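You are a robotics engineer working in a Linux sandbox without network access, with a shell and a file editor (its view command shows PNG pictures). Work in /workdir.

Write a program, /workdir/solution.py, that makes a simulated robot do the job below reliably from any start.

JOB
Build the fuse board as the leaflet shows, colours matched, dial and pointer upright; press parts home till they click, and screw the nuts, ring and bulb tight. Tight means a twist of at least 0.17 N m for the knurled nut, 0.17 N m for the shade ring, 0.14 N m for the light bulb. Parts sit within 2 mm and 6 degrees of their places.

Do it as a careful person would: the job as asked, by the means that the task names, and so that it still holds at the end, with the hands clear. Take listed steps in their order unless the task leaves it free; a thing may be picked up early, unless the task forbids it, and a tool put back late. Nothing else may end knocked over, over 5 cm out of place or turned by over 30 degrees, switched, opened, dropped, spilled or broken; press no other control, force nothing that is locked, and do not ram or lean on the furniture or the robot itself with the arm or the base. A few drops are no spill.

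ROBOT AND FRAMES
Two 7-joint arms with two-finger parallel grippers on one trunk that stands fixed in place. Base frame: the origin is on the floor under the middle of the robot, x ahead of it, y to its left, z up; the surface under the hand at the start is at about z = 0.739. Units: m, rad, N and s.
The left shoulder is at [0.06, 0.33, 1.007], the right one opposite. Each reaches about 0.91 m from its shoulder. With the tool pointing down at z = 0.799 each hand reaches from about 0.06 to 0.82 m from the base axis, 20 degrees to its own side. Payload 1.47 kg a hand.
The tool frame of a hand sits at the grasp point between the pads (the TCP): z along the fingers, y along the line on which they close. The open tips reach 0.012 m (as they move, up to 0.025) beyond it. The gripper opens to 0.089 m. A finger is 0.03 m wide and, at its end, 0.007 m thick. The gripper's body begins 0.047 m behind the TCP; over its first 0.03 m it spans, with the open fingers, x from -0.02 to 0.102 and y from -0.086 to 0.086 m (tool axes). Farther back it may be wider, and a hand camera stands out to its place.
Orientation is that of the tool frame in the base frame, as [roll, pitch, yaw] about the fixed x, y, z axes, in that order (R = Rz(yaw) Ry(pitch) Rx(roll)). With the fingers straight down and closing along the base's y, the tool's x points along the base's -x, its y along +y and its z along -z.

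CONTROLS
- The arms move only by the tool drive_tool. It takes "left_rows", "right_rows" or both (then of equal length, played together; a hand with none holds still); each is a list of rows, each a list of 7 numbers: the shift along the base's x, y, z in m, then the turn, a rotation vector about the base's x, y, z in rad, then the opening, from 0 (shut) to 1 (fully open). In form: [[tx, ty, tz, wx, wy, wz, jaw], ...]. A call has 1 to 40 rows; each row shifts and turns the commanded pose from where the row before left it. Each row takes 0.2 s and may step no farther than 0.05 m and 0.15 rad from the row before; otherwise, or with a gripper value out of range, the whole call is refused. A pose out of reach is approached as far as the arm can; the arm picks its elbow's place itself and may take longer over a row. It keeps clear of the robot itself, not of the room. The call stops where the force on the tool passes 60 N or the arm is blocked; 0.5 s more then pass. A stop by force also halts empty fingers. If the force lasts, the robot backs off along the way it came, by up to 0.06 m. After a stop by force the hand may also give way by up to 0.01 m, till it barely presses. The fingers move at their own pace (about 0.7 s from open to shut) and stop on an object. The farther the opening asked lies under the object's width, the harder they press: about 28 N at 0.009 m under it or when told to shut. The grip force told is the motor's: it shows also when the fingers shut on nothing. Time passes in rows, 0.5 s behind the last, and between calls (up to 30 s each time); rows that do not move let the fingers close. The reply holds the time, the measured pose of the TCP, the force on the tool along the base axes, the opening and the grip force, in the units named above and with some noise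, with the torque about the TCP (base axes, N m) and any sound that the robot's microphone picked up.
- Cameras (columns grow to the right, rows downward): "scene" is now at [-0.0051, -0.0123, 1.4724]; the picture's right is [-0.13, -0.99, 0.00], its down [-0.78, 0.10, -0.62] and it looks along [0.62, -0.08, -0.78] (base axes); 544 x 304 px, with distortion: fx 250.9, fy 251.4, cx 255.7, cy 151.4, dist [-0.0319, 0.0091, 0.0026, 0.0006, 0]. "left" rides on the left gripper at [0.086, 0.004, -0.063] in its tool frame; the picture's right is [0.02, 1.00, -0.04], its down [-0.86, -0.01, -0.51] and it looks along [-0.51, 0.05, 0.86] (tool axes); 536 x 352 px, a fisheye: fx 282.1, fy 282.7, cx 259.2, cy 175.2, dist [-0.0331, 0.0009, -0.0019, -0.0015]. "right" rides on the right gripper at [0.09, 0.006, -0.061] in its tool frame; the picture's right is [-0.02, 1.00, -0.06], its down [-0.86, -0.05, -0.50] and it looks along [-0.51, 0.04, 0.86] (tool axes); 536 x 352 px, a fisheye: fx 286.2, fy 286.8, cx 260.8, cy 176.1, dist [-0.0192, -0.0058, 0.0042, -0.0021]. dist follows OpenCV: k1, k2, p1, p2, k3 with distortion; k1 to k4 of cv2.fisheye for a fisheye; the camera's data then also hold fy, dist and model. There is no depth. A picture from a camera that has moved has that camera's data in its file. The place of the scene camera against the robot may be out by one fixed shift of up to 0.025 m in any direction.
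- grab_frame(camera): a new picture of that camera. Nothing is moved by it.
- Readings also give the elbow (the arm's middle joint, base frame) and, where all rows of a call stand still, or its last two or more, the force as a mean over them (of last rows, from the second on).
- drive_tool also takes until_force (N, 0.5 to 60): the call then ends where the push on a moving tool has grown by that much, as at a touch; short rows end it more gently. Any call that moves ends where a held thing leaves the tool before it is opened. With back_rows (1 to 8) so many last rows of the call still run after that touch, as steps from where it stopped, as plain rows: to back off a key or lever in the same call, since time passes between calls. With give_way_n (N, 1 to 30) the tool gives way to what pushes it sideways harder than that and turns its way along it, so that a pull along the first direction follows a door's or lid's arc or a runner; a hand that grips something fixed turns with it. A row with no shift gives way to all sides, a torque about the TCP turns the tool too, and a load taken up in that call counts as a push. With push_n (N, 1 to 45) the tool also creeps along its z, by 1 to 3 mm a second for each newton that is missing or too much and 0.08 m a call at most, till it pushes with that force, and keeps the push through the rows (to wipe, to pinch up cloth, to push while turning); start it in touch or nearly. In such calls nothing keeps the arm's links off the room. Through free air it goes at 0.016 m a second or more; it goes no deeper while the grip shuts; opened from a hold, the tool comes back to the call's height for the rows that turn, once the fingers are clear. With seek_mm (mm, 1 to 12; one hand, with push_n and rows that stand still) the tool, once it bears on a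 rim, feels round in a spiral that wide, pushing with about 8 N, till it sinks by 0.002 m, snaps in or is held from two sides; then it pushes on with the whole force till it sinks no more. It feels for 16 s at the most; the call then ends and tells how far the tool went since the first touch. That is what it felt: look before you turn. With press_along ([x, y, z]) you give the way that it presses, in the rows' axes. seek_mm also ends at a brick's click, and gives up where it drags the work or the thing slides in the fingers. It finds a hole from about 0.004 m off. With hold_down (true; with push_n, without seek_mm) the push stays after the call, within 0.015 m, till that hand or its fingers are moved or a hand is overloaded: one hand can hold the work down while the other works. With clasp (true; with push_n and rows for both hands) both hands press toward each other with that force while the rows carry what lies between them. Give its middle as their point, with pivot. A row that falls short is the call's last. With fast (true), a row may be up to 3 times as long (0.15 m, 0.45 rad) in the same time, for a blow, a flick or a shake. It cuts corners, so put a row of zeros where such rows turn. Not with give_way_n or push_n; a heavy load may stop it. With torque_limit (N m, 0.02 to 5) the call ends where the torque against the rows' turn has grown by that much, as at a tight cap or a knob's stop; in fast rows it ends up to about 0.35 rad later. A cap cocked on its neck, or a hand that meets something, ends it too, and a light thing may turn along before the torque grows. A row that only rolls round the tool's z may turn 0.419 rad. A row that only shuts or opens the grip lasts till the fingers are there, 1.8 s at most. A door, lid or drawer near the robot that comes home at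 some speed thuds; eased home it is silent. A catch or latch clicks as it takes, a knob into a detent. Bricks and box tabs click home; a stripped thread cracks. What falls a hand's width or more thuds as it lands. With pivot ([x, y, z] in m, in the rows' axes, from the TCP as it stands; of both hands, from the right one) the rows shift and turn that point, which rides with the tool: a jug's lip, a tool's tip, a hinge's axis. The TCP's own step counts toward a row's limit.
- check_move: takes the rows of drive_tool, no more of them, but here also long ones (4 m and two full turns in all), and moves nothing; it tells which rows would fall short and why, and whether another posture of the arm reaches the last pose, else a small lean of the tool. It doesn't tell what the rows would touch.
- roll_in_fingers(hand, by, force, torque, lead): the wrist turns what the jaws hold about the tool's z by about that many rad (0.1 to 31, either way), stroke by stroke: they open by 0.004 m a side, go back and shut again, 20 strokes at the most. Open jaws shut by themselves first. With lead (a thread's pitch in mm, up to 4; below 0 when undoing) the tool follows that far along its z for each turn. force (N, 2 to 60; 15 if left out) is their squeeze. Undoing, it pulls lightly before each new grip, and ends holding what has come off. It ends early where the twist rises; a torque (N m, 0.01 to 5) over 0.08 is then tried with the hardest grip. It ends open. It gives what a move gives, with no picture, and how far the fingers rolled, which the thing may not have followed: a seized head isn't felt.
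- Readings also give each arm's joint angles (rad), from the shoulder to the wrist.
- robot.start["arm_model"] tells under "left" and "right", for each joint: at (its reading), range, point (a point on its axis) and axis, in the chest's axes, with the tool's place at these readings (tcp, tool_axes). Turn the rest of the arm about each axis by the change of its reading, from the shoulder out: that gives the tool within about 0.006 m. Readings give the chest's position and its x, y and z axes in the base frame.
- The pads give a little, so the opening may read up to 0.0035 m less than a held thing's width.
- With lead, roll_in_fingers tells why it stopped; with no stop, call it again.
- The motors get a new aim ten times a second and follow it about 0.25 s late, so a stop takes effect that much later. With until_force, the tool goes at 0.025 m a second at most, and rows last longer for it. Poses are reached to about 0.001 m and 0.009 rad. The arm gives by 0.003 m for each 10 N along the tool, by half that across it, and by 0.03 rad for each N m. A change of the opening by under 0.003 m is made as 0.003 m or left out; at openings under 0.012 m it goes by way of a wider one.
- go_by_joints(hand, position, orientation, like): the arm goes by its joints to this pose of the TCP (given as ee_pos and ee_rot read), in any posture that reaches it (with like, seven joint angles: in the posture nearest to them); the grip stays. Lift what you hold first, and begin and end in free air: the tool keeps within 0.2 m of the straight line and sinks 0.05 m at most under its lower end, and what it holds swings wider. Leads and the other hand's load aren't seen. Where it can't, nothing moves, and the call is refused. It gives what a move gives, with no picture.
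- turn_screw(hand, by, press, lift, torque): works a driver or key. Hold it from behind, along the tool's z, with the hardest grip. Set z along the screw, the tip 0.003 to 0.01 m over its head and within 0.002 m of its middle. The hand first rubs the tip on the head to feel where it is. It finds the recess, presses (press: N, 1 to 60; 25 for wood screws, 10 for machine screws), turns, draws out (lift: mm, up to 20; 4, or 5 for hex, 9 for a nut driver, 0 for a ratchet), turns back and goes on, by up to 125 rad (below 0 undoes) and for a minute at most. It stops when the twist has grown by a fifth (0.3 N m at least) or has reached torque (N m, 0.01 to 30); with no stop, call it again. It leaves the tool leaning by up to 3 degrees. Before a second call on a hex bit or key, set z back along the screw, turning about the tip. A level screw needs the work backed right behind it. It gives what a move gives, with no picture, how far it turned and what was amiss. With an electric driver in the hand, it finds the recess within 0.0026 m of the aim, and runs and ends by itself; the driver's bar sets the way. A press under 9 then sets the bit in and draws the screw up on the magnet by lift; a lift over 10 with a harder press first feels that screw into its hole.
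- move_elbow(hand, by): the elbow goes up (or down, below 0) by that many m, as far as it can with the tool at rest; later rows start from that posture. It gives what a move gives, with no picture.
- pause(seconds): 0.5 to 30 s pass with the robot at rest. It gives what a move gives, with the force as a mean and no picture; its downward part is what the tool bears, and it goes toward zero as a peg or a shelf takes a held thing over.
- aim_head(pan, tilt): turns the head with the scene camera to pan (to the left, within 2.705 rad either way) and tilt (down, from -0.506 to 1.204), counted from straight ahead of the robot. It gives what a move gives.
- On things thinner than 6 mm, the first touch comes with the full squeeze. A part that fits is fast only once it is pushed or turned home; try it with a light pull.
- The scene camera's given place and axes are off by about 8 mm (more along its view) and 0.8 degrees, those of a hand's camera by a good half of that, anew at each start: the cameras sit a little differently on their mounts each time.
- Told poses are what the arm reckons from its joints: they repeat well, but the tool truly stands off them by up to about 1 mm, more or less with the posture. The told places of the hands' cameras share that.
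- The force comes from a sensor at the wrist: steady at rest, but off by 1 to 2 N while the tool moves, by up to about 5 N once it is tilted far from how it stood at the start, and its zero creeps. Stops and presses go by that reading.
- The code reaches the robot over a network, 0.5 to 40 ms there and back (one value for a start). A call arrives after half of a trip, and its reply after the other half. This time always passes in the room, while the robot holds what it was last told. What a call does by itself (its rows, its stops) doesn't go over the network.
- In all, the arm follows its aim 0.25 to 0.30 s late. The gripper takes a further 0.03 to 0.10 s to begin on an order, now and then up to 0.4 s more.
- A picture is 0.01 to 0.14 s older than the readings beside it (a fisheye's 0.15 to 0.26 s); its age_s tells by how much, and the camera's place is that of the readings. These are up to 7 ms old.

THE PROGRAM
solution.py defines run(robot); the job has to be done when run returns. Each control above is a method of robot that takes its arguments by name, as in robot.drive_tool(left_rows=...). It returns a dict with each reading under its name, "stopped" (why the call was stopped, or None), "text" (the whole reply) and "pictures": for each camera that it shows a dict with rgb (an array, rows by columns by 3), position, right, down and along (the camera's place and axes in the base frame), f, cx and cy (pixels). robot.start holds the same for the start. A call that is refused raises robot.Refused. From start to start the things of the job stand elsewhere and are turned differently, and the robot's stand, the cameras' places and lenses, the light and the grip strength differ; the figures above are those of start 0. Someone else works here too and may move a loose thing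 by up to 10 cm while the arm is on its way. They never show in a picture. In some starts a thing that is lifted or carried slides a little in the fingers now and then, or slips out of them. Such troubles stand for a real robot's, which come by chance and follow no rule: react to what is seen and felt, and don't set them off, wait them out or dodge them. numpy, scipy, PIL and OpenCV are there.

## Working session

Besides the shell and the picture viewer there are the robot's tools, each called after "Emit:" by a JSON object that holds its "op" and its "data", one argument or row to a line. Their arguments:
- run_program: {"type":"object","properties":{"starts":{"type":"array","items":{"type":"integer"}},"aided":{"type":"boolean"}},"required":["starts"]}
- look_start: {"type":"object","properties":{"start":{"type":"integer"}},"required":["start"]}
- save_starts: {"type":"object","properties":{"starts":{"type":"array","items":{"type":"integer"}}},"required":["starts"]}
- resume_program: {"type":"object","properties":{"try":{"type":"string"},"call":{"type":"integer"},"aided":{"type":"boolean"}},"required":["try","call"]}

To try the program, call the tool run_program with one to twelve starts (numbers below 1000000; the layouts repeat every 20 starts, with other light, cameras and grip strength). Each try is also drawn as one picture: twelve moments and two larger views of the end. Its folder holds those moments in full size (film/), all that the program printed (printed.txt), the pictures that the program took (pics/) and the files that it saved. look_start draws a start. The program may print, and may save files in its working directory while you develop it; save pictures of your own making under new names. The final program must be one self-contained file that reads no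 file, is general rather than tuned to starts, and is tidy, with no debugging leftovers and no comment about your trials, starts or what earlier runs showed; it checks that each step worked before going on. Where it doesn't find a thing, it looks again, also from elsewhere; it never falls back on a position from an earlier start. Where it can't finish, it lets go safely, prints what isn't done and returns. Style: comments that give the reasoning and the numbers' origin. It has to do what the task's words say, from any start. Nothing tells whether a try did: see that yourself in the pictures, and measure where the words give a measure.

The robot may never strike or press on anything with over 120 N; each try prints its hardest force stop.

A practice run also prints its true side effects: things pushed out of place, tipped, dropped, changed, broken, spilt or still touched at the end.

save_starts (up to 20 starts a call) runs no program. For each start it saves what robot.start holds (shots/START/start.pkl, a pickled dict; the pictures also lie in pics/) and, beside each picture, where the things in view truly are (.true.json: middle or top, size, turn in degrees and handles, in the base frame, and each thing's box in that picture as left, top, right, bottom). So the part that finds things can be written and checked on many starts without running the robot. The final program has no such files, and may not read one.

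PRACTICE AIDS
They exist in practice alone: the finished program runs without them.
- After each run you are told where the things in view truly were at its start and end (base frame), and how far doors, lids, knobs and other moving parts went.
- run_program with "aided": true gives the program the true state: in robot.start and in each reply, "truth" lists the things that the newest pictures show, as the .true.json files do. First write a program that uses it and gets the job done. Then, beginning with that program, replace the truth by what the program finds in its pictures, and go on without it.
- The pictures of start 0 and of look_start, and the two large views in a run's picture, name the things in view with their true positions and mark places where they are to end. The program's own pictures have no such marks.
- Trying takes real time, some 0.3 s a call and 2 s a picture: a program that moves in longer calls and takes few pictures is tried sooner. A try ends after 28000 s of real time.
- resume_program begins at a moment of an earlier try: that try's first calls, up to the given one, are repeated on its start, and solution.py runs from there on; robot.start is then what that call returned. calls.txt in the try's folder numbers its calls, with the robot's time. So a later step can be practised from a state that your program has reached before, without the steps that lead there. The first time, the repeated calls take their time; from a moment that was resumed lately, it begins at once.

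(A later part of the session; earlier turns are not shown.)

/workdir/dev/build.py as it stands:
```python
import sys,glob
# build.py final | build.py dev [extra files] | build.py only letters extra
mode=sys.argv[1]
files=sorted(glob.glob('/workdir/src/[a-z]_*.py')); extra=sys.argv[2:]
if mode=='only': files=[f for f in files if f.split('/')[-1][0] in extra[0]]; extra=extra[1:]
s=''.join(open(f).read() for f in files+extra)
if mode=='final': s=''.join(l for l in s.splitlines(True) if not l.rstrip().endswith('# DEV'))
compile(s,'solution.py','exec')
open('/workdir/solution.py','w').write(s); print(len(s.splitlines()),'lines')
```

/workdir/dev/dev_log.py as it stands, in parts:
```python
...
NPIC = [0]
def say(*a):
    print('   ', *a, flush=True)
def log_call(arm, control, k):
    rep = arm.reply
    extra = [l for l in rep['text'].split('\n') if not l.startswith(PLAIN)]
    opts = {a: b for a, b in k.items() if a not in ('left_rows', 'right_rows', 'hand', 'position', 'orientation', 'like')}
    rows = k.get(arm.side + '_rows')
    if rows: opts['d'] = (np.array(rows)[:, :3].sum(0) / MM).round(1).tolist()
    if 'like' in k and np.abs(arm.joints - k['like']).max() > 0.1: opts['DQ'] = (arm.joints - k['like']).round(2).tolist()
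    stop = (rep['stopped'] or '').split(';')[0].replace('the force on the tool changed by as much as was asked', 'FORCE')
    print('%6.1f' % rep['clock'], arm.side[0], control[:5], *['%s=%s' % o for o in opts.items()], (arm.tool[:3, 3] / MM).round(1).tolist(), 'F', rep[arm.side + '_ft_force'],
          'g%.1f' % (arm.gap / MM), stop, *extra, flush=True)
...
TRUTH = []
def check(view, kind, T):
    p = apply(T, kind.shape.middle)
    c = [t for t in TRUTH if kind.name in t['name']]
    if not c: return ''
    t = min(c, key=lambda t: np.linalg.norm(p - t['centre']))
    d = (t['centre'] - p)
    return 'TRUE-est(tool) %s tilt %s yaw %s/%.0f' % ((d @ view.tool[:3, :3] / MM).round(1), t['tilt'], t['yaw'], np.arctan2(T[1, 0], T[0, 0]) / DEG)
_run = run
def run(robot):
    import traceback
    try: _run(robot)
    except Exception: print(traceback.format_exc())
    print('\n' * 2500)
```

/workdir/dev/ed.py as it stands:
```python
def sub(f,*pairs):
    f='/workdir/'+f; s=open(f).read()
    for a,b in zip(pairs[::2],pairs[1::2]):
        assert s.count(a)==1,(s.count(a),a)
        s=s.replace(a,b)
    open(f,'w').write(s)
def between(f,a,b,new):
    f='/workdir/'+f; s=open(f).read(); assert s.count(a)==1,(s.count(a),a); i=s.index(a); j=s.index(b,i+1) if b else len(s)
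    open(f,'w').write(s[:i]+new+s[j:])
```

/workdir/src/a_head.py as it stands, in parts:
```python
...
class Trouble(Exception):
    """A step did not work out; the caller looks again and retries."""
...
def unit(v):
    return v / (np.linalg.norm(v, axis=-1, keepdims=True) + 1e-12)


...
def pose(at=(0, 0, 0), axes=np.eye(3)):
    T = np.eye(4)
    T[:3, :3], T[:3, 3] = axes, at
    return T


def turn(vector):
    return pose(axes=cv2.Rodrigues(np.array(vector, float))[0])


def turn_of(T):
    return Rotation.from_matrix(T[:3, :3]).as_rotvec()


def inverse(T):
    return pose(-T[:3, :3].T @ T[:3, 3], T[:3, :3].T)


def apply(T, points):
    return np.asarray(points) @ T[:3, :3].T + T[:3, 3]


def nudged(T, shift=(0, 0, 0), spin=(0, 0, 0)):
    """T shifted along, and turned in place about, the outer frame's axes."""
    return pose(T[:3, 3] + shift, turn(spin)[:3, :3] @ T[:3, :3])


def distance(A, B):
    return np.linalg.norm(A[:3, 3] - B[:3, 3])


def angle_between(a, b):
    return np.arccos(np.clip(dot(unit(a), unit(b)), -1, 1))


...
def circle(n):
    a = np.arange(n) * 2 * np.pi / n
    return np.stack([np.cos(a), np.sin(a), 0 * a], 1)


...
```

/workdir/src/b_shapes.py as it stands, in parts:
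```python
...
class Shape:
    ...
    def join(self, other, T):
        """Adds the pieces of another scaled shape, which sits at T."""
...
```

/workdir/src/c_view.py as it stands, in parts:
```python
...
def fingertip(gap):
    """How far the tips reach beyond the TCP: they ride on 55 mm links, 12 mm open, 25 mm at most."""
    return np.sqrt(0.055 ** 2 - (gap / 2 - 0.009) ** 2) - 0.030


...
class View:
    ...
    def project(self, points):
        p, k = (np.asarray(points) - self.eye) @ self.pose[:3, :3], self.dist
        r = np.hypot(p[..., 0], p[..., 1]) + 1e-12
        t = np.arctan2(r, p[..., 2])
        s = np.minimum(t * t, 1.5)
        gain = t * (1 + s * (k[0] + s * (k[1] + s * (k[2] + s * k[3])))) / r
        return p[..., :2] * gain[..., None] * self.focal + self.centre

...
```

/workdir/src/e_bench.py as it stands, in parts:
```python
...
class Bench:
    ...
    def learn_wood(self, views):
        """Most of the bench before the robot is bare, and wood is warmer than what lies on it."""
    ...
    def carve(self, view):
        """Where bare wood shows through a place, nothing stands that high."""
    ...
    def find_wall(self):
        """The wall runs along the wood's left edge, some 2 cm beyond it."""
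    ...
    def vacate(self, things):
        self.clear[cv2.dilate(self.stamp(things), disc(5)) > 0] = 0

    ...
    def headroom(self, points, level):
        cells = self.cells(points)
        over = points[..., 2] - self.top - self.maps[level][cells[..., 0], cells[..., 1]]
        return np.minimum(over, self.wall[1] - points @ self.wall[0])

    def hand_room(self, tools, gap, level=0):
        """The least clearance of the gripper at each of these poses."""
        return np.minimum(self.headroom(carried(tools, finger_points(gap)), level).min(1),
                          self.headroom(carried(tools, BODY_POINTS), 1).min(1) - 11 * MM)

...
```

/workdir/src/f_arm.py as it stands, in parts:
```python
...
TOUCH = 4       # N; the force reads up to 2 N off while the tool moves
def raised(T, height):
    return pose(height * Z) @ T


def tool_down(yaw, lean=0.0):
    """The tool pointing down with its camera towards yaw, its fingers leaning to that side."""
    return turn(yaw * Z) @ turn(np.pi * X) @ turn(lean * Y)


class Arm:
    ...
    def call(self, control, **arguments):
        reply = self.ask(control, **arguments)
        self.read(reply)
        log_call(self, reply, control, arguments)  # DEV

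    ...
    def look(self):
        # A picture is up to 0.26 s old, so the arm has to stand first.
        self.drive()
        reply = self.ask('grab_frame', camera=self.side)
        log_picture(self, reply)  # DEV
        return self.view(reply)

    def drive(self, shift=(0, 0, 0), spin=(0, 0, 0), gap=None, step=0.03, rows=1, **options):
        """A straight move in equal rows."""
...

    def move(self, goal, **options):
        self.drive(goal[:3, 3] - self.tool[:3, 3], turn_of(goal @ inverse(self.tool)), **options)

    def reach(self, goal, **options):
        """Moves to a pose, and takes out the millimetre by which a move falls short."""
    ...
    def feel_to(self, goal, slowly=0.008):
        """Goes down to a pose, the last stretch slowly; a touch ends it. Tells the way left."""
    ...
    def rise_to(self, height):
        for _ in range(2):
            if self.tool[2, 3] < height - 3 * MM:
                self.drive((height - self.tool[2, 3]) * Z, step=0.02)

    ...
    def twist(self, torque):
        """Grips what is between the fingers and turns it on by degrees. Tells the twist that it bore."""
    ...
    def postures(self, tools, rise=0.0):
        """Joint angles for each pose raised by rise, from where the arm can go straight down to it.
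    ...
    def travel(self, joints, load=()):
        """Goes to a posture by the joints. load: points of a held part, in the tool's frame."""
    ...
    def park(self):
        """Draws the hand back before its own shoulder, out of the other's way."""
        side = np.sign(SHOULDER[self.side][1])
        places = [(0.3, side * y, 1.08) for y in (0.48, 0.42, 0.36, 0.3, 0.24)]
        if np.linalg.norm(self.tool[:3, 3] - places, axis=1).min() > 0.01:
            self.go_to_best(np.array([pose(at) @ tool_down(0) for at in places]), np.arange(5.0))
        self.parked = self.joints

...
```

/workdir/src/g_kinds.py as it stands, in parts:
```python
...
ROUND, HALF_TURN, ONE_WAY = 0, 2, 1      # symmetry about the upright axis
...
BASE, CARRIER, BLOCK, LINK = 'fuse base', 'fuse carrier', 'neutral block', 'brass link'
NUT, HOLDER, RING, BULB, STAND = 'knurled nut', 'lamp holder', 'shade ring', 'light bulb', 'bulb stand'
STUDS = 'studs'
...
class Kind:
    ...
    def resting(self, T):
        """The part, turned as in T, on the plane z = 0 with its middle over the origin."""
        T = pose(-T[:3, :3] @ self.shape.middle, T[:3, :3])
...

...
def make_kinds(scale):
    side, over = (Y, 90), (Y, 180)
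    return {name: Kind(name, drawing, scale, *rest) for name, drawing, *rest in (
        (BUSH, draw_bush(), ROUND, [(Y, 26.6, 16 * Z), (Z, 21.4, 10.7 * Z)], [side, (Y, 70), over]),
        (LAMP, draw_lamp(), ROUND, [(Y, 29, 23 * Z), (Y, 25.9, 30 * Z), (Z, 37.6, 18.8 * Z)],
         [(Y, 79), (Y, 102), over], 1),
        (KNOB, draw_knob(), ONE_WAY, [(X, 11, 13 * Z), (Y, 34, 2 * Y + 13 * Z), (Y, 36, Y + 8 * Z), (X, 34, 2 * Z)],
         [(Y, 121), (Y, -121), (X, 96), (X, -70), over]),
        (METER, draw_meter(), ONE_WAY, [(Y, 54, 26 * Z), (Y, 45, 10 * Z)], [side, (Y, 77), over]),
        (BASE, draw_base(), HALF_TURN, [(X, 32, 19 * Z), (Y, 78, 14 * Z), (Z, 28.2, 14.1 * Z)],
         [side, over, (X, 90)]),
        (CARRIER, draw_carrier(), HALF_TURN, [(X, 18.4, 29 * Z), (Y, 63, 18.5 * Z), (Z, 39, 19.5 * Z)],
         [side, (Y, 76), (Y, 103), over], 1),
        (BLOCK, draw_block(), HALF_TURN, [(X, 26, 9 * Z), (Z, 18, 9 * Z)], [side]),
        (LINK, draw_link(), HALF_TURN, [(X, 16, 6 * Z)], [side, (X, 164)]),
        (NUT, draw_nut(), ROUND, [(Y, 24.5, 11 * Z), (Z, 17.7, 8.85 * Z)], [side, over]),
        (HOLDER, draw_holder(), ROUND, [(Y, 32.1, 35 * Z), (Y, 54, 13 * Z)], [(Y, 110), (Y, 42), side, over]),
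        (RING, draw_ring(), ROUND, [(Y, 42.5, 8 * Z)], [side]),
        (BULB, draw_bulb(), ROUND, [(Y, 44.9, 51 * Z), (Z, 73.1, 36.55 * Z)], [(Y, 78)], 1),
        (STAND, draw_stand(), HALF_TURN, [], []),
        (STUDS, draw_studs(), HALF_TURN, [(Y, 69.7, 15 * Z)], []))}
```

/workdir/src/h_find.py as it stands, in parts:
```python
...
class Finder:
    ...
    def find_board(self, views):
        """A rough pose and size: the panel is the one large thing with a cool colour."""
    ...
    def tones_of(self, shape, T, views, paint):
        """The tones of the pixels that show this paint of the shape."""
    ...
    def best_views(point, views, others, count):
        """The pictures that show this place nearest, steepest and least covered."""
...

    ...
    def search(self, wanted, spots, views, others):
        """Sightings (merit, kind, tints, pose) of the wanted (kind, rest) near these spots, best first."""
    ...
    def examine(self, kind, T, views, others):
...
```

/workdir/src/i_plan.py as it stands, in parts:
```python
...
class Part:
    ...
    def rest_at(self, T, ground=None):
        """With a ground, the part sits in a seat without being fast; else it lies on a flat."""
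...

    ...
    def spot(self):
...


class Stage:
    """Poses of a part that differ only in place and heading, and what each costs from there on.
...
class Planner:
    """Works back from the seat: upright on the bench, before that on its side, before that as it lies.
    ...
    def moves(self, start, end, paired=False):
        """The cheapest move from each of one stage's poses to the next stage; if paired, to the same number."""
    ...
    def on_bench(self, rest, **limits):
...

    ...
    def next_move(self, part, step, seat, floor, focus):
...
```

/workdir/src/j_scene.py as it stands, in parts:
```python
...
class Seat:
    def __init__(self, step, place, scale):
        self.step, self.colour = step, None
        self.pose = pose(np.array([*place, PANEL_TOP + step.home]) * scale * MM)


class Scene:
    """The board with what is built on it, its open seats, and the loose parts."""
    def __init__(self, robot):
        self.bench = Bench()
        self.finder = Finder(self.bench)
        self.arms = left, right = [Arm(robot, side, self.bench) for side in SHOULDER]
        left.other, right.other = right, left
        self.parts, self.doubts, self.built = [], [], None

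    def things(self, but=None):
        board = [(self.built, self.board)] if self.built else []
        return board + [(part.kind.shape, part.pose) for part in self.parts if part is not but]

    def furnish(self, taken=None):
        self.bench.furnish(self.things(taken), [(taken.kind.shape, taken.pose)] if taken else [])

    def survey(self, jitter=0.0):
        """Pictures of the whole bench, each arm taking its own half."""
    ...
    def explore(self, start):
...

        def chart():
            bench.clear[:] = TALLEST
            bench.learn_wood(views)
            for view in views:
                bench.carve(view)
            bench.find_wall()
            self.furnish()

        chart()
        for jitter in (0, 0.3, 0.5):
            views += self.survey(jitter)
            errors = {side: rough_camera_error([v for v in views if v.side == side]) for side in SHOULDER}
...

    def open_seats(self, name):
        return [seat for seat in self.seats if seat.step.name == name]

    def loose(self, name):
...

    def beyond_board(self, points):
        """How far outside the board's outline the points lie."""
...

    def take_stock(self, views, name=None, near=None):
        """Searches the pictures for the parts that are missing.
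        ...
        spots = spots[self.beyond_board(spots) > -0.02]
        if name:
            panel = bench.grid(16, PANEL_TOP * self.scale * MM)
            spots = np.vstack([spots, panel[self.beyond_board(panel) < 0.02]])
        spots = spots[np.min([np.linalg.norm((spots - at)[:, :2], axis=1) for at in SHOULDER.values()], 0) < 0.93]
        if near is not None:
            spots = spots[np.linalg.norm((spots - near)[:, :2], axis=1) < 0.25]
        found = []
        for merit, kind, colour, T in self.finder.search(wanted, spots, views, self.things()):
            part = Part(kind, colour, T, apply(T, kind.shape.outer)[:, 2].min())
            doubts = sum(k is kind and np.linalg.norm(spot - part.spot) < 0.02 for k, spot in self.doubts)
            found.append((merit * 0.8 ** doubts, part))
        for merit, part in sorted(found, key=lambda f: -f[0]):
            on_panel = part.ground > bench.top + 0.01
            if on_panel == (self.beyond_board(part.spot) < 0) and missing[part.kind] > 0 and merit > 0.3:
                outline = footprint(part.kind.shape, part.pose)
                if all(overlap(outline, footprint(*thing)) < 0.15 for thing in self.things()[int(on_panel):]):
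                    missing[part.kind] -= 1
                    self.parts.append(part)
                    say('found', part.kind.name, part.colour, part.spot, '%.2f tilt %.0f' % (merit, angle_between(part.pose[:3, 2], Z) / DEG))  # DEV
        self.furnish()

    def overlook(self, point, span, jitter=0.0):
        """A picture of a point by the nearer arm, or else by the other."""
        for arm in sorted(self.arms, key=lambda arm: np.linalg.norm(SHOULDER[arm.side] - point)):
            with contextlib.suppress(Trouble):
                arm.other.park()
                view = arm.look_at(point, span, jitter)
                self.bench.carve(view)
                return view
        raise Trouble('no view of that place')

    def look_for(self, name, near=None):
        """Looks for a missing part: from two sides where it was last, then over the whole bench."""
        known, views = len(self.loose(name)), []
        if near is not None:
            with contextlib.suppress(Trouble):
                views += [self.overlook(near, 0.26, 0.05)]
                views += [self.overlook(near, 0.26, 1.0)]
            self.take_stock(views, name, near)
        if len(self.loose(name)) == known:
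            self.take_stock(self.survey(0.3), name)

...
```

```bash
cd /workdir/dev && python3 - <<'E'
from ed import *
sub('src/g_kinds.py',"[(X, 16, 6 * Z)], [side, (X, 164)]","[(X, 16, 6 * Z), (Z, 11.8, 5.9 * Z)], [side, over]")
sub('src/j_scene.py',"""    def things(self, but=None):
        board = [(self.built, self.board)] if self.built else []
        return board + [(part.kind.shape, part.pose) for part in self.parts if part is not but]

    def furnish(self, taken=None):
        self.bench.furnish(self.things(taken), [(taken.kind.shape, taken.pose)] if taken else [])
""","""    def clicks(self):
        return sum(arm.clicks for arm in self.arms)

    def things(self, but=None):
        board = [(self.built, self.board)] if self.built else []
        return board + [(part.kind.shape, part.pose) for part in self.parts if part is not but]

    def furnish(self, taken=None):
        self.bench.furnish(self.things(taken), [(taken.kind.shape, taken.pose)] if taken else [])

    def chart(self, views):
        self.bench.clear[:] = TALLEST
        for view in views:
            self.bench.carve(view)
        if not self.seats:
            self.bench.find_wall()
        self.furnish()
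""","self.parts, self.doubts, self.built = [], [], None","self.parts, self.seats, self.doubts, self.built = [], [], [], None",
"""
        def chart():
            bench.clear[:] = TALLEST
            bench.learn_wood(views)
            for view in views:
                bench.carve(view)
            bench.find_wall()
            self.furnish()

        chart()
""","""        bench.learn_wood(views)
        self.chart(views)
""","""        chart()
        self.finder""","""        bench.learn_wood(views)
        self.chart(views)
        self.finder""",
"""    def open_seats(self, name):""","""    def review(self, name):
        \"\"\"Forgets where the loose things were and surveys the bench anew, above all for this kind.\"\"\"
        views = self.survey(0.3)
        self.find_board_again(views)
        self.parts = [part for part in self.parts if part.seated]
        self.chart(views)
        self.take_stock(views, name)

    def open_seats(self, name):""",
"""        for merit, kind, colour, T in self.finder.search(wanted, spots, views, self.things()):
            part = Part(kind, colour, T, apply(T, kind.shape.outer)[:, 2].min())
            doubts = sum(k is kind and np.linalg.norm(spot - part.spot) < 0.02 for k, spot in self.doubts)
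            found.append((merit * 0.8 ** doubts, part))
        for merit, part in sorted(found, key=lambda f: -f[0]):
            on_panel = part.ground > bench.top + 0.01
""","""        for merit, *sighting in self.finder.search(wanted, spots, views, self.things()):
            found.append((merit, Part(*sighting)))
        for seat in self.open_seats(name):
            found += self.look_in(seat, views)
        found = [(merit * self.trust(part), part) for merit, part in found]
        for merit, part in sorted(found, key=lambda f: -f[0]):
            on_panel = part.ground > bench.top + 0.01
""","part.kind.name, part.colour, part.spot","part.kind.name, part.spot",
"""    def overlook(self""","""    def trust(self, part):
        \"\"\"A sighting counts less among the other job's things at the far right, and where it has misled before.\"\"\"
        doubts = sum(kind is part.kind and np.linalg.norm(spot - part.spot) < 0.02 for kind, spot in self.doubts)
        return 0.8 ** (doubts + 2 * (part.spot[1] < -0.68))

    def look_in(self, seat, views):
        \"\"\"Sightings (merit, part) of a part that has dropped into this seat.\"\"\"
        kind, home, found = self.kinds[seat.step.name], self.board @ seat.pose, []
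        views = self.finder.best_views(home[:3, 3] + 0.04 * Z, views, (), 2)
        for share in (0.1, 0.4, 0.7) if views else ():
            T = raised(home, share * seat.entry)
            part = Part(kind, self.finder.tints(self.finder.tones_of(kind.shape, T, views, TINT)), T)
            part.rest_at(fit(kind.shape, T, views, FREE[2:3], others=self.things()), home[2, 3] + seat.floor)
            found.append((self.finder.merit(kind.shape, part.pose, views, self.things()) - 0.1, part))
        return found

    def overlook(self""",
"""        self.step, self.colour = step, None
""","""        self.step, self.colour = step, None
        self.entry, self.floor, self.top, self.span, self.let_go = (
            length * scale * MM for length in (step.entry, step.floor, step.top, step.span, step.let_go))
""")
between('src/j_scene.py',"    def look_for(self",None,'''    def look_for(self, part, near):
        """Looks for a part that is gone: from two sides where it was last, then over the whole bench."""
        self.forget(part)
        name, near = part.kind.name, np.r_[near[:2], self.bench.top]
        known, views = len(self.loose(name)), []
        with contextlib.suppress(Trouble):
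            views += [self.overlook(near, 0.26, 0.05)]
            views += [self.overlook(near, 0.26, 1.0)]
        self.take_stock(views, name, near)
        if len(self.loose(name)) == known:
            self.review(name)

    def confirm(self, part, view):
        """Takes a part's pose from a close look; tells whether it is there at all."""
        kind, others = part.kind, self.things(part)
        self.bench.carve(view)
        best = expected = self.finder.examine(kind, part.pose, [view], others)
        terms, rivals = self.finder.terms, []  # DEV
        if not part.seated:
            rivals = self.finder.search([(kind, rest) for rest in range(len(kind.rests))], [part.spot], [view], others)
            # It takes more to show that the part lies on another face than that it has shifted.
            best = max([expected, *rivals],
                       key=lambda s: s[0] + 0.04 * (s is expected) + 0.05 * (s[3][2, :3] @ part.pose[2, :3] > 0.9))
        merit, _, tints, T = best
        say('confirm', kind.name, '%.2f' % expected[0], terms.round(2), 'rivals', [('%.2f' % r[0], int(angle_between(r[3][:3, 2], Z) / DEG)) for r in rivals[:3]], 'moved', ((T - part.pose)[:2, 3] / MM).round(1), check(view, kind, T))  # DEV
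        if merit > 0.33:
            part.tints, part.pose = tints, T
        return merit > 0.33

    def forget(self, part):
        self.parts.remove(part)
        self.furnish()

    def follow_board(self, view, in_hand=(), pivot=None):
        """Takes the board's pose from a close look; tells whether it is about where it was.

        A part that feels for its seat may shove it by some millimetres; a tight thread turns it about the pivot.
        """
        others, best, agreement = [*in_hand, *self.things()[1:]], self.board, 0
        turns = [] if pivot is None else [pose(pivot) @ turn(-a * DEG * Z) @ pose(-pivot) for a in range(2, 16, 2)]
        for guess in [np.eye(4), *turns, *map(pose, 0.007 * circle(6))]:
            T = fit(self.built, guess @ self.board, [view], FLAT, (9, 6, 4, 3, 2, 2), others)
            if (a := view.agreement(self.built, T, others)) > agreement:
                best, agreement = T, a
            if agreement > 0.68:
                break
        say('board moved', ((best - self.board)[:2, 3] / MM).round(1), (turn_of(best @ inverse(self.board))[2] / DEG).round(2), 'agree %.2f' % agreement)  # DEV
        if agreement > 0.48:
            self.bench.vacate(self.things()[:1])
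            self.board = best
        return agreement > 0.48

    def find_board_again(self, views=None):
        views = views or [self.overlook(self.board[:3, 3], 0.38, jitter) for jitter in (0.0, 0.5)]
        rough = self.finder.find_board(views)[0]
        rough = max((rough, rough @ turn(np.pi * Z)), key=lambda T: T[:3, 0] @ self.board[:3, 0])
        self.bench.vacate(self.things()[:1])
        fits = [fit(self.built, T, views, FLAT, (12, 12, 9, 9, 6, 6, 4, 3, 2)) for T in (self.board, rough)]
        self.board = max(fits, key=lambda T: sum(view.agreement(self.built, T) for view in views))
        say('board found again', self.board[:2, 3])  # DEV
        self.furnish()
''')
E
cat > /workdir/src/k_errand.py <<'E'


# ---------------------------------------------------------------------------------------------
# One move of one part.

class Gone(Trouble):
    """The part has been moved or has fallen; it is to be looked for near this place."""

    def __init__(self, why, place):
        super().__init__(why)
        self.place = place


class Errand:
    """patience widens what passes for a sound hold, once that has been refused a few times."""

    def __init__(self, scene, part, move, patience=1.0):
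        self.scene, self.part, self.move, self.patience = scene, part, move, patience
        self.arm, self.shape, self.held = move.arm, part.kind.shape, move.held

    def holds(self):
        return self.arm.jaw == 0 and self.arm.gap > 5 * MM

    def check_hold(self):
        if self.arm.stopped:
            self.arm.drive(rows=3)      # emptied fingers take a moment to shut
        if not self.holds():
            raise Gone('it slipped out of the fingers', self.last_held_at)
        self.last_held_at = self.arm.tool[:3, 3]

    def in_hand(self, view, before):
        """The held part's seeming pose in the tool's frame, and how far off before that is (pixels).

        One camera can't tell where along its line of sight the part is, so this only serves to
        notice a slide, not to make up for it.
        """
        x, y, z = view.tool[:3, :3].T
        freedom = np.array([np.r_[x, 0, 0, 0], np.r_[y, 0, 0, 0], np.r_[z, 0, 0, 0], np.r_[0, 0, 0, y]])
        before = view.tool @ before
        fits = [fit(self.shape, before, [view], freedom, (3, 3, 2, 2))]
        fits += [fit(self.shape, nudged(before, slide * (x + z)), [view], freedom, (9, 6, 4, 3, 2))
                 for slide in (0, 3 * MM, -3 * MM, 6 * MM)]
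        merits = [view.agreement(self.shape, T) + 0.07 * (T is fits[0]) for T in fits]
        best = fits[np.argmax(merits)]
        shift = view.project(apply(best, self.shape.outer)) - view.project(apply(before, self.shape.outer))
        say('in hand', np.round(merits, 2), 'px %.1f' % np.linalg.norm(shift, axis=1).mean(), check(view, self.part.kind, view.tool @ self.held))  # DEV
        return inverse(view.tool) @ best, np.linalg.norm(shift, axis=1).mean() if max(merits) > 0.3 else 10

    def grip(self):
        arm, move = self.arm, self.move
        if arm.feel_to(move.pick, 0.02) > 3 * MM:
            raise Trouble('the fingers met something')
        if arm.stopped:
            arm.drive(1.5 * MM * Z)
        self.held = pose(apply(inverse(arm.tool), move.pick[:3, 3]) * (1, 0, 1)) @ move.held
        self.last_held_at = arm.tool[:3, 3]
        arm.drive(gap=0)
        if not self.holds():
            raise Gone('the fingers shut on nothing', self.part.spot)
        if abs(arm.gap - move.width) > 3.5 * MM * self.patience:
            arm.drive(gap=move.opening)
            raise Trouble('the grip is askew')

    def take(self):
        arm, move, part = self.arm, self.move, self.part
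        self.grip()
        if move.final:
            self.seen, off = self.in_hand(arm.look(), self.held)
            if off > 6 * self.patience:
                arm.drive(gap=move.opening)
                raise Trouble('it is not held as planned')
        if part.seated:
            free = arm.force[2]
            arm.drive(0.008 * Z, step=0.002, until_force=2 * TOUCH)
            if arm.stopped or arm.force[2] < free - 2:
                arm.move(move.pick, step=0.002)
                arm.drive(gap=move.opening)
                raise Trouble('it is stuck, and the board would come up with it')
        self.scene.bench.vacate([(self.shape, part.pose)])
        arm.drive(RISE * Z, step=0.02)
        self.check_hold()

    def carry(self, drop):
        joints = self.arm.postures(drop[None], RISE)[0]
        try:
            if np.isnan(joints[0]):
                raise Trouble('its place is out of reach')
            self.arm.travel(joints, apply(self.held, self.shape.outer[::3]))
        finally:
            self.check_hold()

    def set_down(self, drop):
        """Lowers the part onto the bench, or back to where it was taken, till it rests."""
        arm, part, back = self.arm, self.part, drop is self.move.pick
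        self.carry(drop)
        left = arm.feel_to(raised(drop, -4 * MM), 0.012)
        say('set down at %.1f' % (left / MM - 4))  # DEV
        self.check_hold()
        if left > 0.016 and not back:
            arm.rise_to(drop[2, 3] + RISE)
            raise Trouble('something is in the way')
        arm.drive(gap=arm.gap + SLACK)
        arm.rise_to(drop[2, 3] + RISE)
        if not back:
            part.rest_at(drop @ self.move.held)
            part.rest_at(raised(part.pose, self.scene.bench.top - part.ground))

    def work_in(self, drop, rim):
        """Lowers the part into its seat; rim is the way that is left if it stays on top. Tells the way left."""
        arm = self.arm
        left = arm.feel_to(drop, rim + 0.004)
        for _ in range(2):
            start = arm.tool[2, 3]
            if left < rim - 4 * MM or not self.holds():
                break
            # On a chamfer a push is enough; on the flat it has to feel its way.
            arm.press(6, lambda: arm.tool[2, 3] < start - 1.5 * MM, seek=left > rim - self.margin)
            before, left = left, arm.feel_to(drop, rim)
            say('worked from %.1f to %.1f' % (before / MM, left / MM))  # DEV
            if left > before - MM:
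                break
        return left

    def insert(self, seat):
        """Sets the part into its seat and lets go of it."""
        arm, scene, part = self.arm, self.scene, self.part
        self.carry(self.move.drop)
        view, place = arm.look(), inverse(scene.board) @ self.move.drop @ self.move.held
        self.check_hold()
        if self.in_hand(view, self.seen)[1] > 3 * self.patience:
            raise Trouble('it has slid in the fingers')
        if not scene.follow_board(view, [(self.shape, arm.tool @ self.held)]):
            scene.board_lost = True
            raise Trouble('the board has been moved')
        home, self.margin = scene.board @ place @ inverse(self.held), 2.2 * MM
        if part.kind.name == NUT:
            home, self.margin = self.gauge(home, scene.board @ place), 1.2 * MM
        arm.reach(raised(home, seat.entry + 0.012))
        left = seat.let_go + self.work_in(raised(home, seat.let_go), seat.entry - seat.let_go)
        say('insert left %.1f of %.1f' % (left / MM, seat.entry / MM))  # DEV
        self.check_hold()
        if left > seat.entry - self.margin:
            arm.rise_to(home[2, 3] + RISE)
            raise Trouble('it did not go in')
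        arm.drive(gap=self.move.width + SLACK / 2)
        part.rest_at(raised(scene.board @ place, min(left, THREAD) if seat.let_go else left),
                     (scene.board @ place)[2, 3] + seat.floor)

    def gauge(self, home, place):
        """A nut goes only 2 mm onto its stud, so its height is first felt on the link's bridge."""
        arm, scene = self.arm, self.scene
        bridge = apply(scene.board, np.array([*NEUTRAL_AT, PANEL_TOP + 29.8]) * scene.scale * MM)
        touch = nudged(home, bridge - place[:3, 3])
        arm.move(raised(touch, 0.03))
        error = arm.feel_to(raised(touch, -4 * MM)) - 4 * MM
        say('gauge %.1f' % (error / MM))  # DEV
        self.check_hold()
        arm.drive(0.012 * Z)
        if abs(error) > 3 * MM * self.patience:
            arm.rise_to(home[2, 3] + RISE)
            raise Trouble('it has slid in the fingers')
        return raised(home, error)
E
rm /workdir/src/k_job.py; cat > /workdir/src/l_job.py <<'E'


# ---------------------------------------------------------------------------------------------
# The job.

FIRM = 48               # N; push fits take up to 42
THREAD = 7 * MM         # ring and bulb stand this high before they are turned
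MOST_SETBACKS = 16      # in a row


class Job:
    def __init__(self, scene):
        self.scene, self.bench, self.setbacks = scene, scene.bench, 0

    def build(self):
        scene = self.scene
        for step in STEPS:
            for _ in range(30 * len(step.places)):
                if scene.open_seats(step.name) and self.setbacks < MOST_SETBACKS:
                    try:
                        self.advance(step)
                    except Trouble as trouble:
                        print(f'{step.name}: {trouble}; trying again')
                        self.setbacks += 1
                        self.free_hands()
            if scene.open_seats(step.name):
                raise Trouble(f'the {step.name} could not be fitted')
        if not self.near_home(scene.board, 0.04):
            with contextlib.suppress(Trouble):
                self.shift_board(lambda board: self.near_home(board, 0.025))

    def near_home(self, board, limit):
        home = self.scene.home
        return distance(board, home) < limit and 0.1 * angle_between(board[:3, 0], home[:3, 0]) < limit

    def advance(self, step):
        """Moves one part of this step: to its seat, or to where it is better placed for that."""
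        scene = self.scene
        if scene.board_lost:
            scene.find_board_again()
        if self.setbacks % 5 == 4 or not scene.loose(step.name):
            scene.review(step.name)
        if not scene.loose(step.name):
            raise Trouble('it is nowhere to be seen')
        part = scene.loose(step.name)[-1]
        say('=====', step.name)  # DEV
        if step.pitch and not part.seated and not self.can_screw(scene.board, step, 0):
            self.shift_board(lambda board: self.can_screw(board, step, 0.015))
        try:
            move, seat = self.approach(part, lambda: self.plan(part))
            if move.arm:
                self.run_errand(part, move, seat)
            else:
                self.make_room(part)
        except Gone as gone:
            self.free_hands()
            scene.look_for(gone.part, gone.place)
            raise

    def run_errand(self, part, move, seat):
        scene = self.scene
        errand = Errand(scene, part, move, max(1, self.setbacks / 4))
        errand.take()
        clicks = scene.clicks()
        try:
            errand.insert(seat) if move.final else errand.set_down(move.drop)
        except Trouble:
            if errand.holds():
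                errand.set_down(move.pick)
            raise
        if move.final:
            self.fasten(part, move.arm, seat, clicks + seat.step.clicks)
        elif all(part.pose[2, :3] @ rest[2, :3] < 0.999 for rest in part.kind.rests):
            scene.look_for(part, part.spot)

    def plan(self, part):
        """The part's next move, and the open seat whose colour it bears."""
        scene = self.scene
        scene.furnish(part)
        seat = max(scene.open_seats(part.kind.name), key=lambda seat: part.tints.get(seat.colour, 0))
        home = scene.board @ seat.pose
        planner = Planner(scene.arms, self.bench, part.kind, 0.1 * self.setbacks * (self.setbacks > 1))
        return planner.next_move(part, seat.step, home, home[2, 3] + seat.floor, scene.board[:3, 3]), seat

    def approach(self, part, plan):
        """Brings a hand over the part, and plans the move by what its camera sees from there."""
        looked = None
        for tries in range(6):
            if tries < 5:
                move, seat = plan()
            if not (arm := move.arm):
                break
            hover, joints = raised(move.pick, RISE), arm.postures(move.pick[None], RISE)[0]
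            say('plan %.2f' % move.cost, arm.side, 'lean %.0f>%.0f' % tuple(angle_between(T[:3, 2], -Z) / DEG * np.sign(T[2, 0] + 1e-6) for T in (move.pick, move.drop)), 'w%.1f o%.1f' % (move.width / MM, move.opening / MM), move.final, move.drop[:3, 3], seat and seat.colour and (seat.colour, np.round(list(part.tints.values()), 1)))  # DEV
            if arm is looked and distance(arm.tool, hover) < 0.03 and np.abs(joints - arm.joints).max() < 0.6:
                arm.move(hover, gap=move.opening)
                break
            arm.other.park()
            arm.open()
            arm.travel(joints)
            if not self.scene.confirm(part, arm.look()):
                self.scene.doubts.append((part.kind, part.spot))
                raise Gone('it was not where it had been', part, part.spot)
            looked = arm
        return move, seat

    def make_room(self, part):
        """Where no grip suits a part: first a closer look, then what is next to it is moved away."""
        scene = self.scene
        for jitter in (0.1, 1.0):
            if not scene.confirm(part, scene.overlook(part.spot, 0.2, jitter)):
                raise Gone('it was not where it had been', part, part.spot)
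        if self.plan(part)[0].arm:
            return
        gap = scene.beyond_board(part.spot)
        near = [(np.linalg.norm(other.spot - part.spot) - other.kind.shape.radius, other)
                for other in scene.parts if other is not part and other.kind.pinches]
        near = [thing for span, thing in sorted(near + [(gap, None)], key=lambda n: n[0]) if 0 < span < 0.13]
        if near and (other := near[self.setbacks % len(near)]):
            self.set_aside(other)
        elif near:
            self.shift_board(lambda board: scene.beyond_board(apply(scene.board @ inverse(board), part.spot)) > gap + 0.025)
        raise Trouble('no grip suited it')

    def set_aside(self, part):
        def plan():
            self.scene.furnish()
            planner = Planner(self.scene.arms, self.bench, part.kind)
            aside = planner.on_bench(part.kind.resting(part.pose))
            self.scene.furnish(part)
            return planner.take(part, aside), None

        if (move := self.approach(part, plan)[0]).arm:
            self.run_errand(part, move, None)

    def shift_board(self, suits):
        """Slides the board to the nearest free place that suits, held by its studs or by the block on them."""
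        scene, bench, mm = self.scene, self.bench, self.scene.scale * MM
        bench.furnish(scene.things()[1:], scene.things()[:1])
        area = np.mgrid[-170:171:10, -115:116:10, 0:1].reshape(3, -1).T * mm
        changes = sorted(itertools.product(np.mgrid[-8:9, -8:9, 0:1].reshape(3, -1).T * 0.01, np.arange(-2, 3) * 7 * DEG),
                         key=lambda change: np.linalg.norm(change[0]) + 0.06 * abs(change[1]))
        free = [nudged(scene.board, shift, yaw * Z) for shift, yaw in changes
                if all(bench.headroom(apply(nudged(scene.board, k * shift, k * yaw * Z), area), 0).min() > -MM
                       for k in (1, 0.5))]
        goal = next(filter(suits, free), None)
        scene.furnish()
        handle = Part(scene.kinds[STUDS if scene.open_seats(BLOCK) else BLOCK], {},
                      scene.board @ pose(np.array([*NEUTRAL_AT, PANEL_TOP]) * mm))
        stage = Stage(handle.pose[None], handle.ground)
        move = Planner(scene.arms, bench, handle.kind).moves(stage, stage)[0]
        if goal is None or not (arm := move.arm):
            raise Trouble('the board is awkwardly placed and cannot be moved')
        say('SHIFT BOARD', (goal - scene.board)[:2, 3], turn_of(goal @ inverse(scene.board))[2] / DEG)  # DEV
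        grasp = inverse(scene.board) @ move.pick
        arm.other.park()
        arm.open()
        arm.travel(arm.postures(move.pick[None], RISE)[0])
        self.watch_board(arm)
        arm.move(raised(scene.board @ grasp, RISE), gap=move.opening)
        if arm.feel_to(scene.board @ grasp) < 3 * MM:
            arm.drive(gap=0)
            arm.move(goal @ grasp, step=0.004, rows=8, until_force=20)
            bench.vacate(scene.things()[:1])
            moved = arm.tool @ inverse(grasp)
            scene.board = nudged(scene.board, (moved - scene.board)[:3, 3] * (1, 1, 0),
                                 turn_of(moved @ inverse(scene.board)) * Z)
            arm.drive(gap=move.opening)
        arm.rise_to(move.pick[2, 3] + RISE)
        arm.open()
        self.watch_board(arm)

    def watch_board(self, arm, pivot=None):
        view = arm.look()
        if not self.scene.follow_board(view, pivot=pivot):
            self.scene.find_board_again()
        self.scene.furnish()
        return view

    def free_hands(self):
        """Lifts and opens the hands; what one still holds is first lowered till it rests."""
        for arm in self.scene.arms:
            if arm.jaw == 0 and arm.gap > 5 * MM:
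                arm.feel_to(raised(arm.tool, self.bench.top - arm.tool[2, 3]))
                arm.drive(gap=arm.gap + SLACK / 2)
            arm.rise_to(min(arm.tool[2, 3] + RISE, self.bench.top + 0.16))
            arm.open()

    def hover_over(self, tools, costs, rise, gap, arm):
        """Brings a hand, this one if it can, over the cheapest of these poses. Tells which hand and pose."""
        costs = np.where(self.bench.hand_room(raised(tools, 0.03), gap) > 0, costs, np.inf)
        for arm in (arm, arm.other):
            joints = arm.postures(tools, rise)
            totals = np.nan_to_num(costs + 0.3 * np.abs(joints - arm.joints).max(1), nan=np.inf, posinf=np.inf)
            if totals[best := totals.argmin()] < np.inf:
                arm.other.park()
                if np.abs(joints[best] - arm.joints).max() > 0.4:
                    arm.travel(joints[best])
                arm.reach(raised(tools[best], rise), gap=gap)
                return arm, tools[best]
        raise Trouble('its seat is out of reach')

    def fasten(self, part, arm, seat, clicks):
        """Drives a part home that sits in its seat. It is fast once the microphone has counted to clicks."""
        scene, step, name = self.scene, seat.step, part.kind.name
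        for attempt in range(3):
            tight = not step.pitch
            if name in (NUT, RING) and attempt == 0 and scene.clicks() >= clicks:
                tight = self.screw(arm, self.screwing_poses(part.kind, part.pose)[0], step)
            view = self.stand_back(arm, part)
            if part.kind.symmetry == ONE_WAY and scene.clicks() < clicks:
                self.check_heading(part, view)
            if not tight and scene.clicks() >= clicks:
                tools, gap = self.screwing_poses(part.kind, part.pose), part.kind.pinches[0].width + SLACK
                arm, tool = self.hover_over(tools, np.zeros(24), 0.05, gap, arm)
                tight = self.screw(arm, tool, step)
                self.stand_back(arm, part)
            arm, proud = self.press(arm, part, seat, clicks)
            part.rest_at(raised(part.pose, (scene.board @ seat.pose - part.pose)[2, 3] + max(0, proud)), part.ground)
            # A click is surer than a height, which the arm knows to about 1.5 mm.
            if tight and scene.clicks() >= clicks and abs(proud) < (5 if step.clicks else 2.8) * MM:
                break
            if not -3 * MM < proud < seat.entry:
                raise Trouble('it has left its seat')
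        else:
            raise Trouble('it did not go home')
        scene.built.join(part.kind.shape, seat.pose)
        scene.seats.remove(seat)
        scene.forget(part)
        self.setbacks = 0
        say('fastened', step.name, seat.colour)  # DEV

    def stand_back(self, arm, part):
        """Lifts the hand off a seated part, and sees where the board and the part are by now."""
        scene, place = self.scene, inverse(self.scene.board) @ part.pose
        arm.rise_to(min(arm.tool[2, 3] + RISE, apply(part.pose, part.kind.shape.outer)[:, 2].max() + 0.06))
        arm.open()
        view = self.watch_board(arm, part.pose[:3, 3])
        part.pose = scene.board @ place
        scene.furnish()
        say('seated', check(view, part.kind, part.pose))  # DEV
        return view

    def check_heading(self, part, view):
        T = fit(part.kind.shape, part.pose, [view], UPRIGHT, others=self.scene.things(part))
        say('heading %.1f' % (turn_of(T @ inverse(self.scene.board))[2] / DEG))  # DEV
        if angle_between(T[:3, 1], self.scene.board[:3, 1]) > (4 + self.setbacks / 2) * DEG:
            part.pose = T
            raise Trouble('it sits askew')

    def press(self, arm, part, seat, clicks):
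        """Feels for the part's top and presses till the clicks are complete. Tells how far it then stands proud."""
        scene, home = self.scene, self.scene.board @ seat.pose
        tools, costs = [], []
        # The hollow fuse base is pressed at its two ends.
        for spin, lean in itertools.product(SPINS[::12 if part.kind.name == BASE else 1], np.arange(-4, 5) * 8 * DEG):
            # A leaning finger touches with the lower corner of its end.
            tools.append(home @ pose(seat.top * Z) @ spin @ tool_down(0, lean)
                         @ pose((0.014 * np.sign(lean), 0, -fingertip(seat.span))))
            costs.append(4 * abs(lean))
        rise = seat.entry + 0.04
        arm, tool = self.hover_over(np.array(tools), np.array(costs), rise, seat.span, arm)
        proud = arm.feel_to(raised(tool, -4 * MM), (part.pose - home)[2, 3] + 0.008) - 4 * MM
        touch = proud  # DEV
        if scene.clicks() < clicks and -3 * MM < proud < seat.entry:
            arm.press(FIRM, lambda: scene.clicks() >= clicks or arm.tool[2, 3] < tool[2, 3] - 5 * MM)
            proud = arm.feel_to(raised(tool, -4 * MM), 0.02) - 4 * MM
        say('PRESS', part.kind.name, 'lean %.0f touch %.1f end %.1f' % (angle_between(tool[:3, 2], -Z) / DEG, touch / MM, proud / MM), scene.clicks() - clicks)  # DEV
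        arm.rise_to(tool[2, 3] + rise)
        return arm, proud

    def screwing_poses(self, kind, T):
        """Upright tool poses whose fingertips stay clear of what is below, till the part is home."""
        tips = {NUT: 11, RING: 3, BULB: 42}[kind.name] * self.scene.scale * MM
        return T @ pose((tips + fingertip(kind.pinches[0].width)) * Z) @ SPINS @ turn(np.pi * X)

    def can_screw(self, board, step, spare):
        """Whether, with the board there, a hand can stand upright over this step's seats and turn freely."""
        scene, kind = self.scene, self.scene.kinds[step.name]
        self.bench.furnish([], scene.things())
        for seat in scene.open_seats(step.name):
            tools = self.screwing_poses(kind, board @ seat.pose)
            farther = [pose(spare * unit(tools[0, :3, 3] - SHOULDER[arm.side])) @ tools for arm in scene.arms]
            rise = 0.06 if step.name == BULB else RISE + 0.01
            if (self.bench.hand_room(tools, FULL_GAP, 1).min() < spare
                    or all(np.isnan(arm.postures(far, rise)).all() for arm, far in zip(scene.arms, farther))):
                return False
        return True

    def screw(self, arm, tool, step):
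        """From over the part, goes down to this pose's height and turns it. Tells whether it is tight."""
        start = arm.tool[2, 3]
        if arm.feel_to(raised(arm.tool, tool[2, 3] - start)) > 3 * MM:
            return False
        for _ in range(3):
            start = arm.tool[2, 3]
            arm.call('roll_in_fingers', hand=arm.side, by=31, torque=1.3 * step.twist, lead=step.pitch)
            stopped, arm.jaw = arm.stopped, arm.gap / FULL_GAP
            say('SCREW', step.name, 'went %.1f' % ((start - arm.tool[2, 3]) / MM), stopped)  # DEV
            arm.drive(gap=self.scene.kinds[step.name].pinches[0].width + SLACK)
            if arm.twist(1.2 * step.twist) >= 1.2 * step.twist:
                return True
            if arm.tool[2, 3] > start - MM:
                break
        return False


def run(robot):
    scene, job = Scene(robot), None
    try:
        scene.explore(robot.start)
        job = Job(scene)
        job.build()
    except Trouble as trouble:
        print(f'Stopped: {trouble}.')
    for arm in scene.arms:
        with contextlib.suppress(Trouble):
            arm.park()
    undone = [seat.step.name for seat in scene.seats] if job else [step.name for step in STEPS]
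    print('Not done: ' + ', '.join(undone) if undone else 'The fuse board is built.')
    SCENE.append(scene)  # DEV
E
python3 - <<'E'
from ed import *
sub('src/k_errand.py',"""    def __init__(self, why, place):
        super().__init__(why)
        self.place = place""","""    def __init__(self, why, part, place):
        super().__init__(why)
        self.part, self.place = part, place""","fingers', self.last_held_at","fingers', self.part, self.last_held_at","nothing', self.part.spot","nothing', self.part, self.part.spot")
sub('src/j_scene.py',"self.doubts, self.built = [], [], [], None","self.doubts = [], [], []\n        self.built, self.board_lost = None, False",
"        say('board found again'","        self.board_lost = False\n        say('board found again'")
sub('src/f_arm.py',"    def move(self, goal","""    def open(self):
        if self.jaw < 1:
            self.drive(gap=FULL_GAP)

    def move(self, goal""")
sub('dev/dev_log.py',"""def log_call(arm, control, k):
    rep = arm.reply
""","""SCENE = []
def log_call(arm, rep, control, k):
    arm.reply = rep
""","""    try: _run(robot)
""","""    try:
        _run(robot)
        sc = SCENE[0]; v = sc.overlook(sc.board[:3, 3], 0.25); say('FINAL picture', NPIC[0] - 1)
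        for t in TRUTH:
            b = [t for t in TRUTH if t['name'] == 'fuse board'][0]
            B = pose((*b['centre'][:2], b['foot_top_z'][0])) @ turn(b['yaw'] * DEG * Z)
            say('END', t['name'], (apply(inverse(B), t['centre']) / MM / sc.scale).round(1), 'yaw', (t['yaw'] - b['yaw'] + 180) % 360 - 180, 'tilt', t['tilt'])
""")
E
cd .. && python3 dev/build.py dev dev/dev_log.py && python3 -m pyflakes solution.py 2>&1 | head; python3 - <<'E'
import pickle
f=open('/workdir/runs/011_start0/log.pkl','rb'); x=pickle.load(f); print(list(x[1].keys()), x[1]['text'][:200], x[1]['truth'][3])
E
```

```text
2296 lines
python3.13: No module named pyflakes
['stopped', 'text', 'taken', 'truth', 'pictures'] taken {'name': 'red-marked fuse base', 'centre': [0.647, -0.435, 0.753], 'size': [0.03, 0.074, 0.026], 'yaw': 89.0, 'tilt': 0, 'foot_top_z': [0.739, 0.766]}
```

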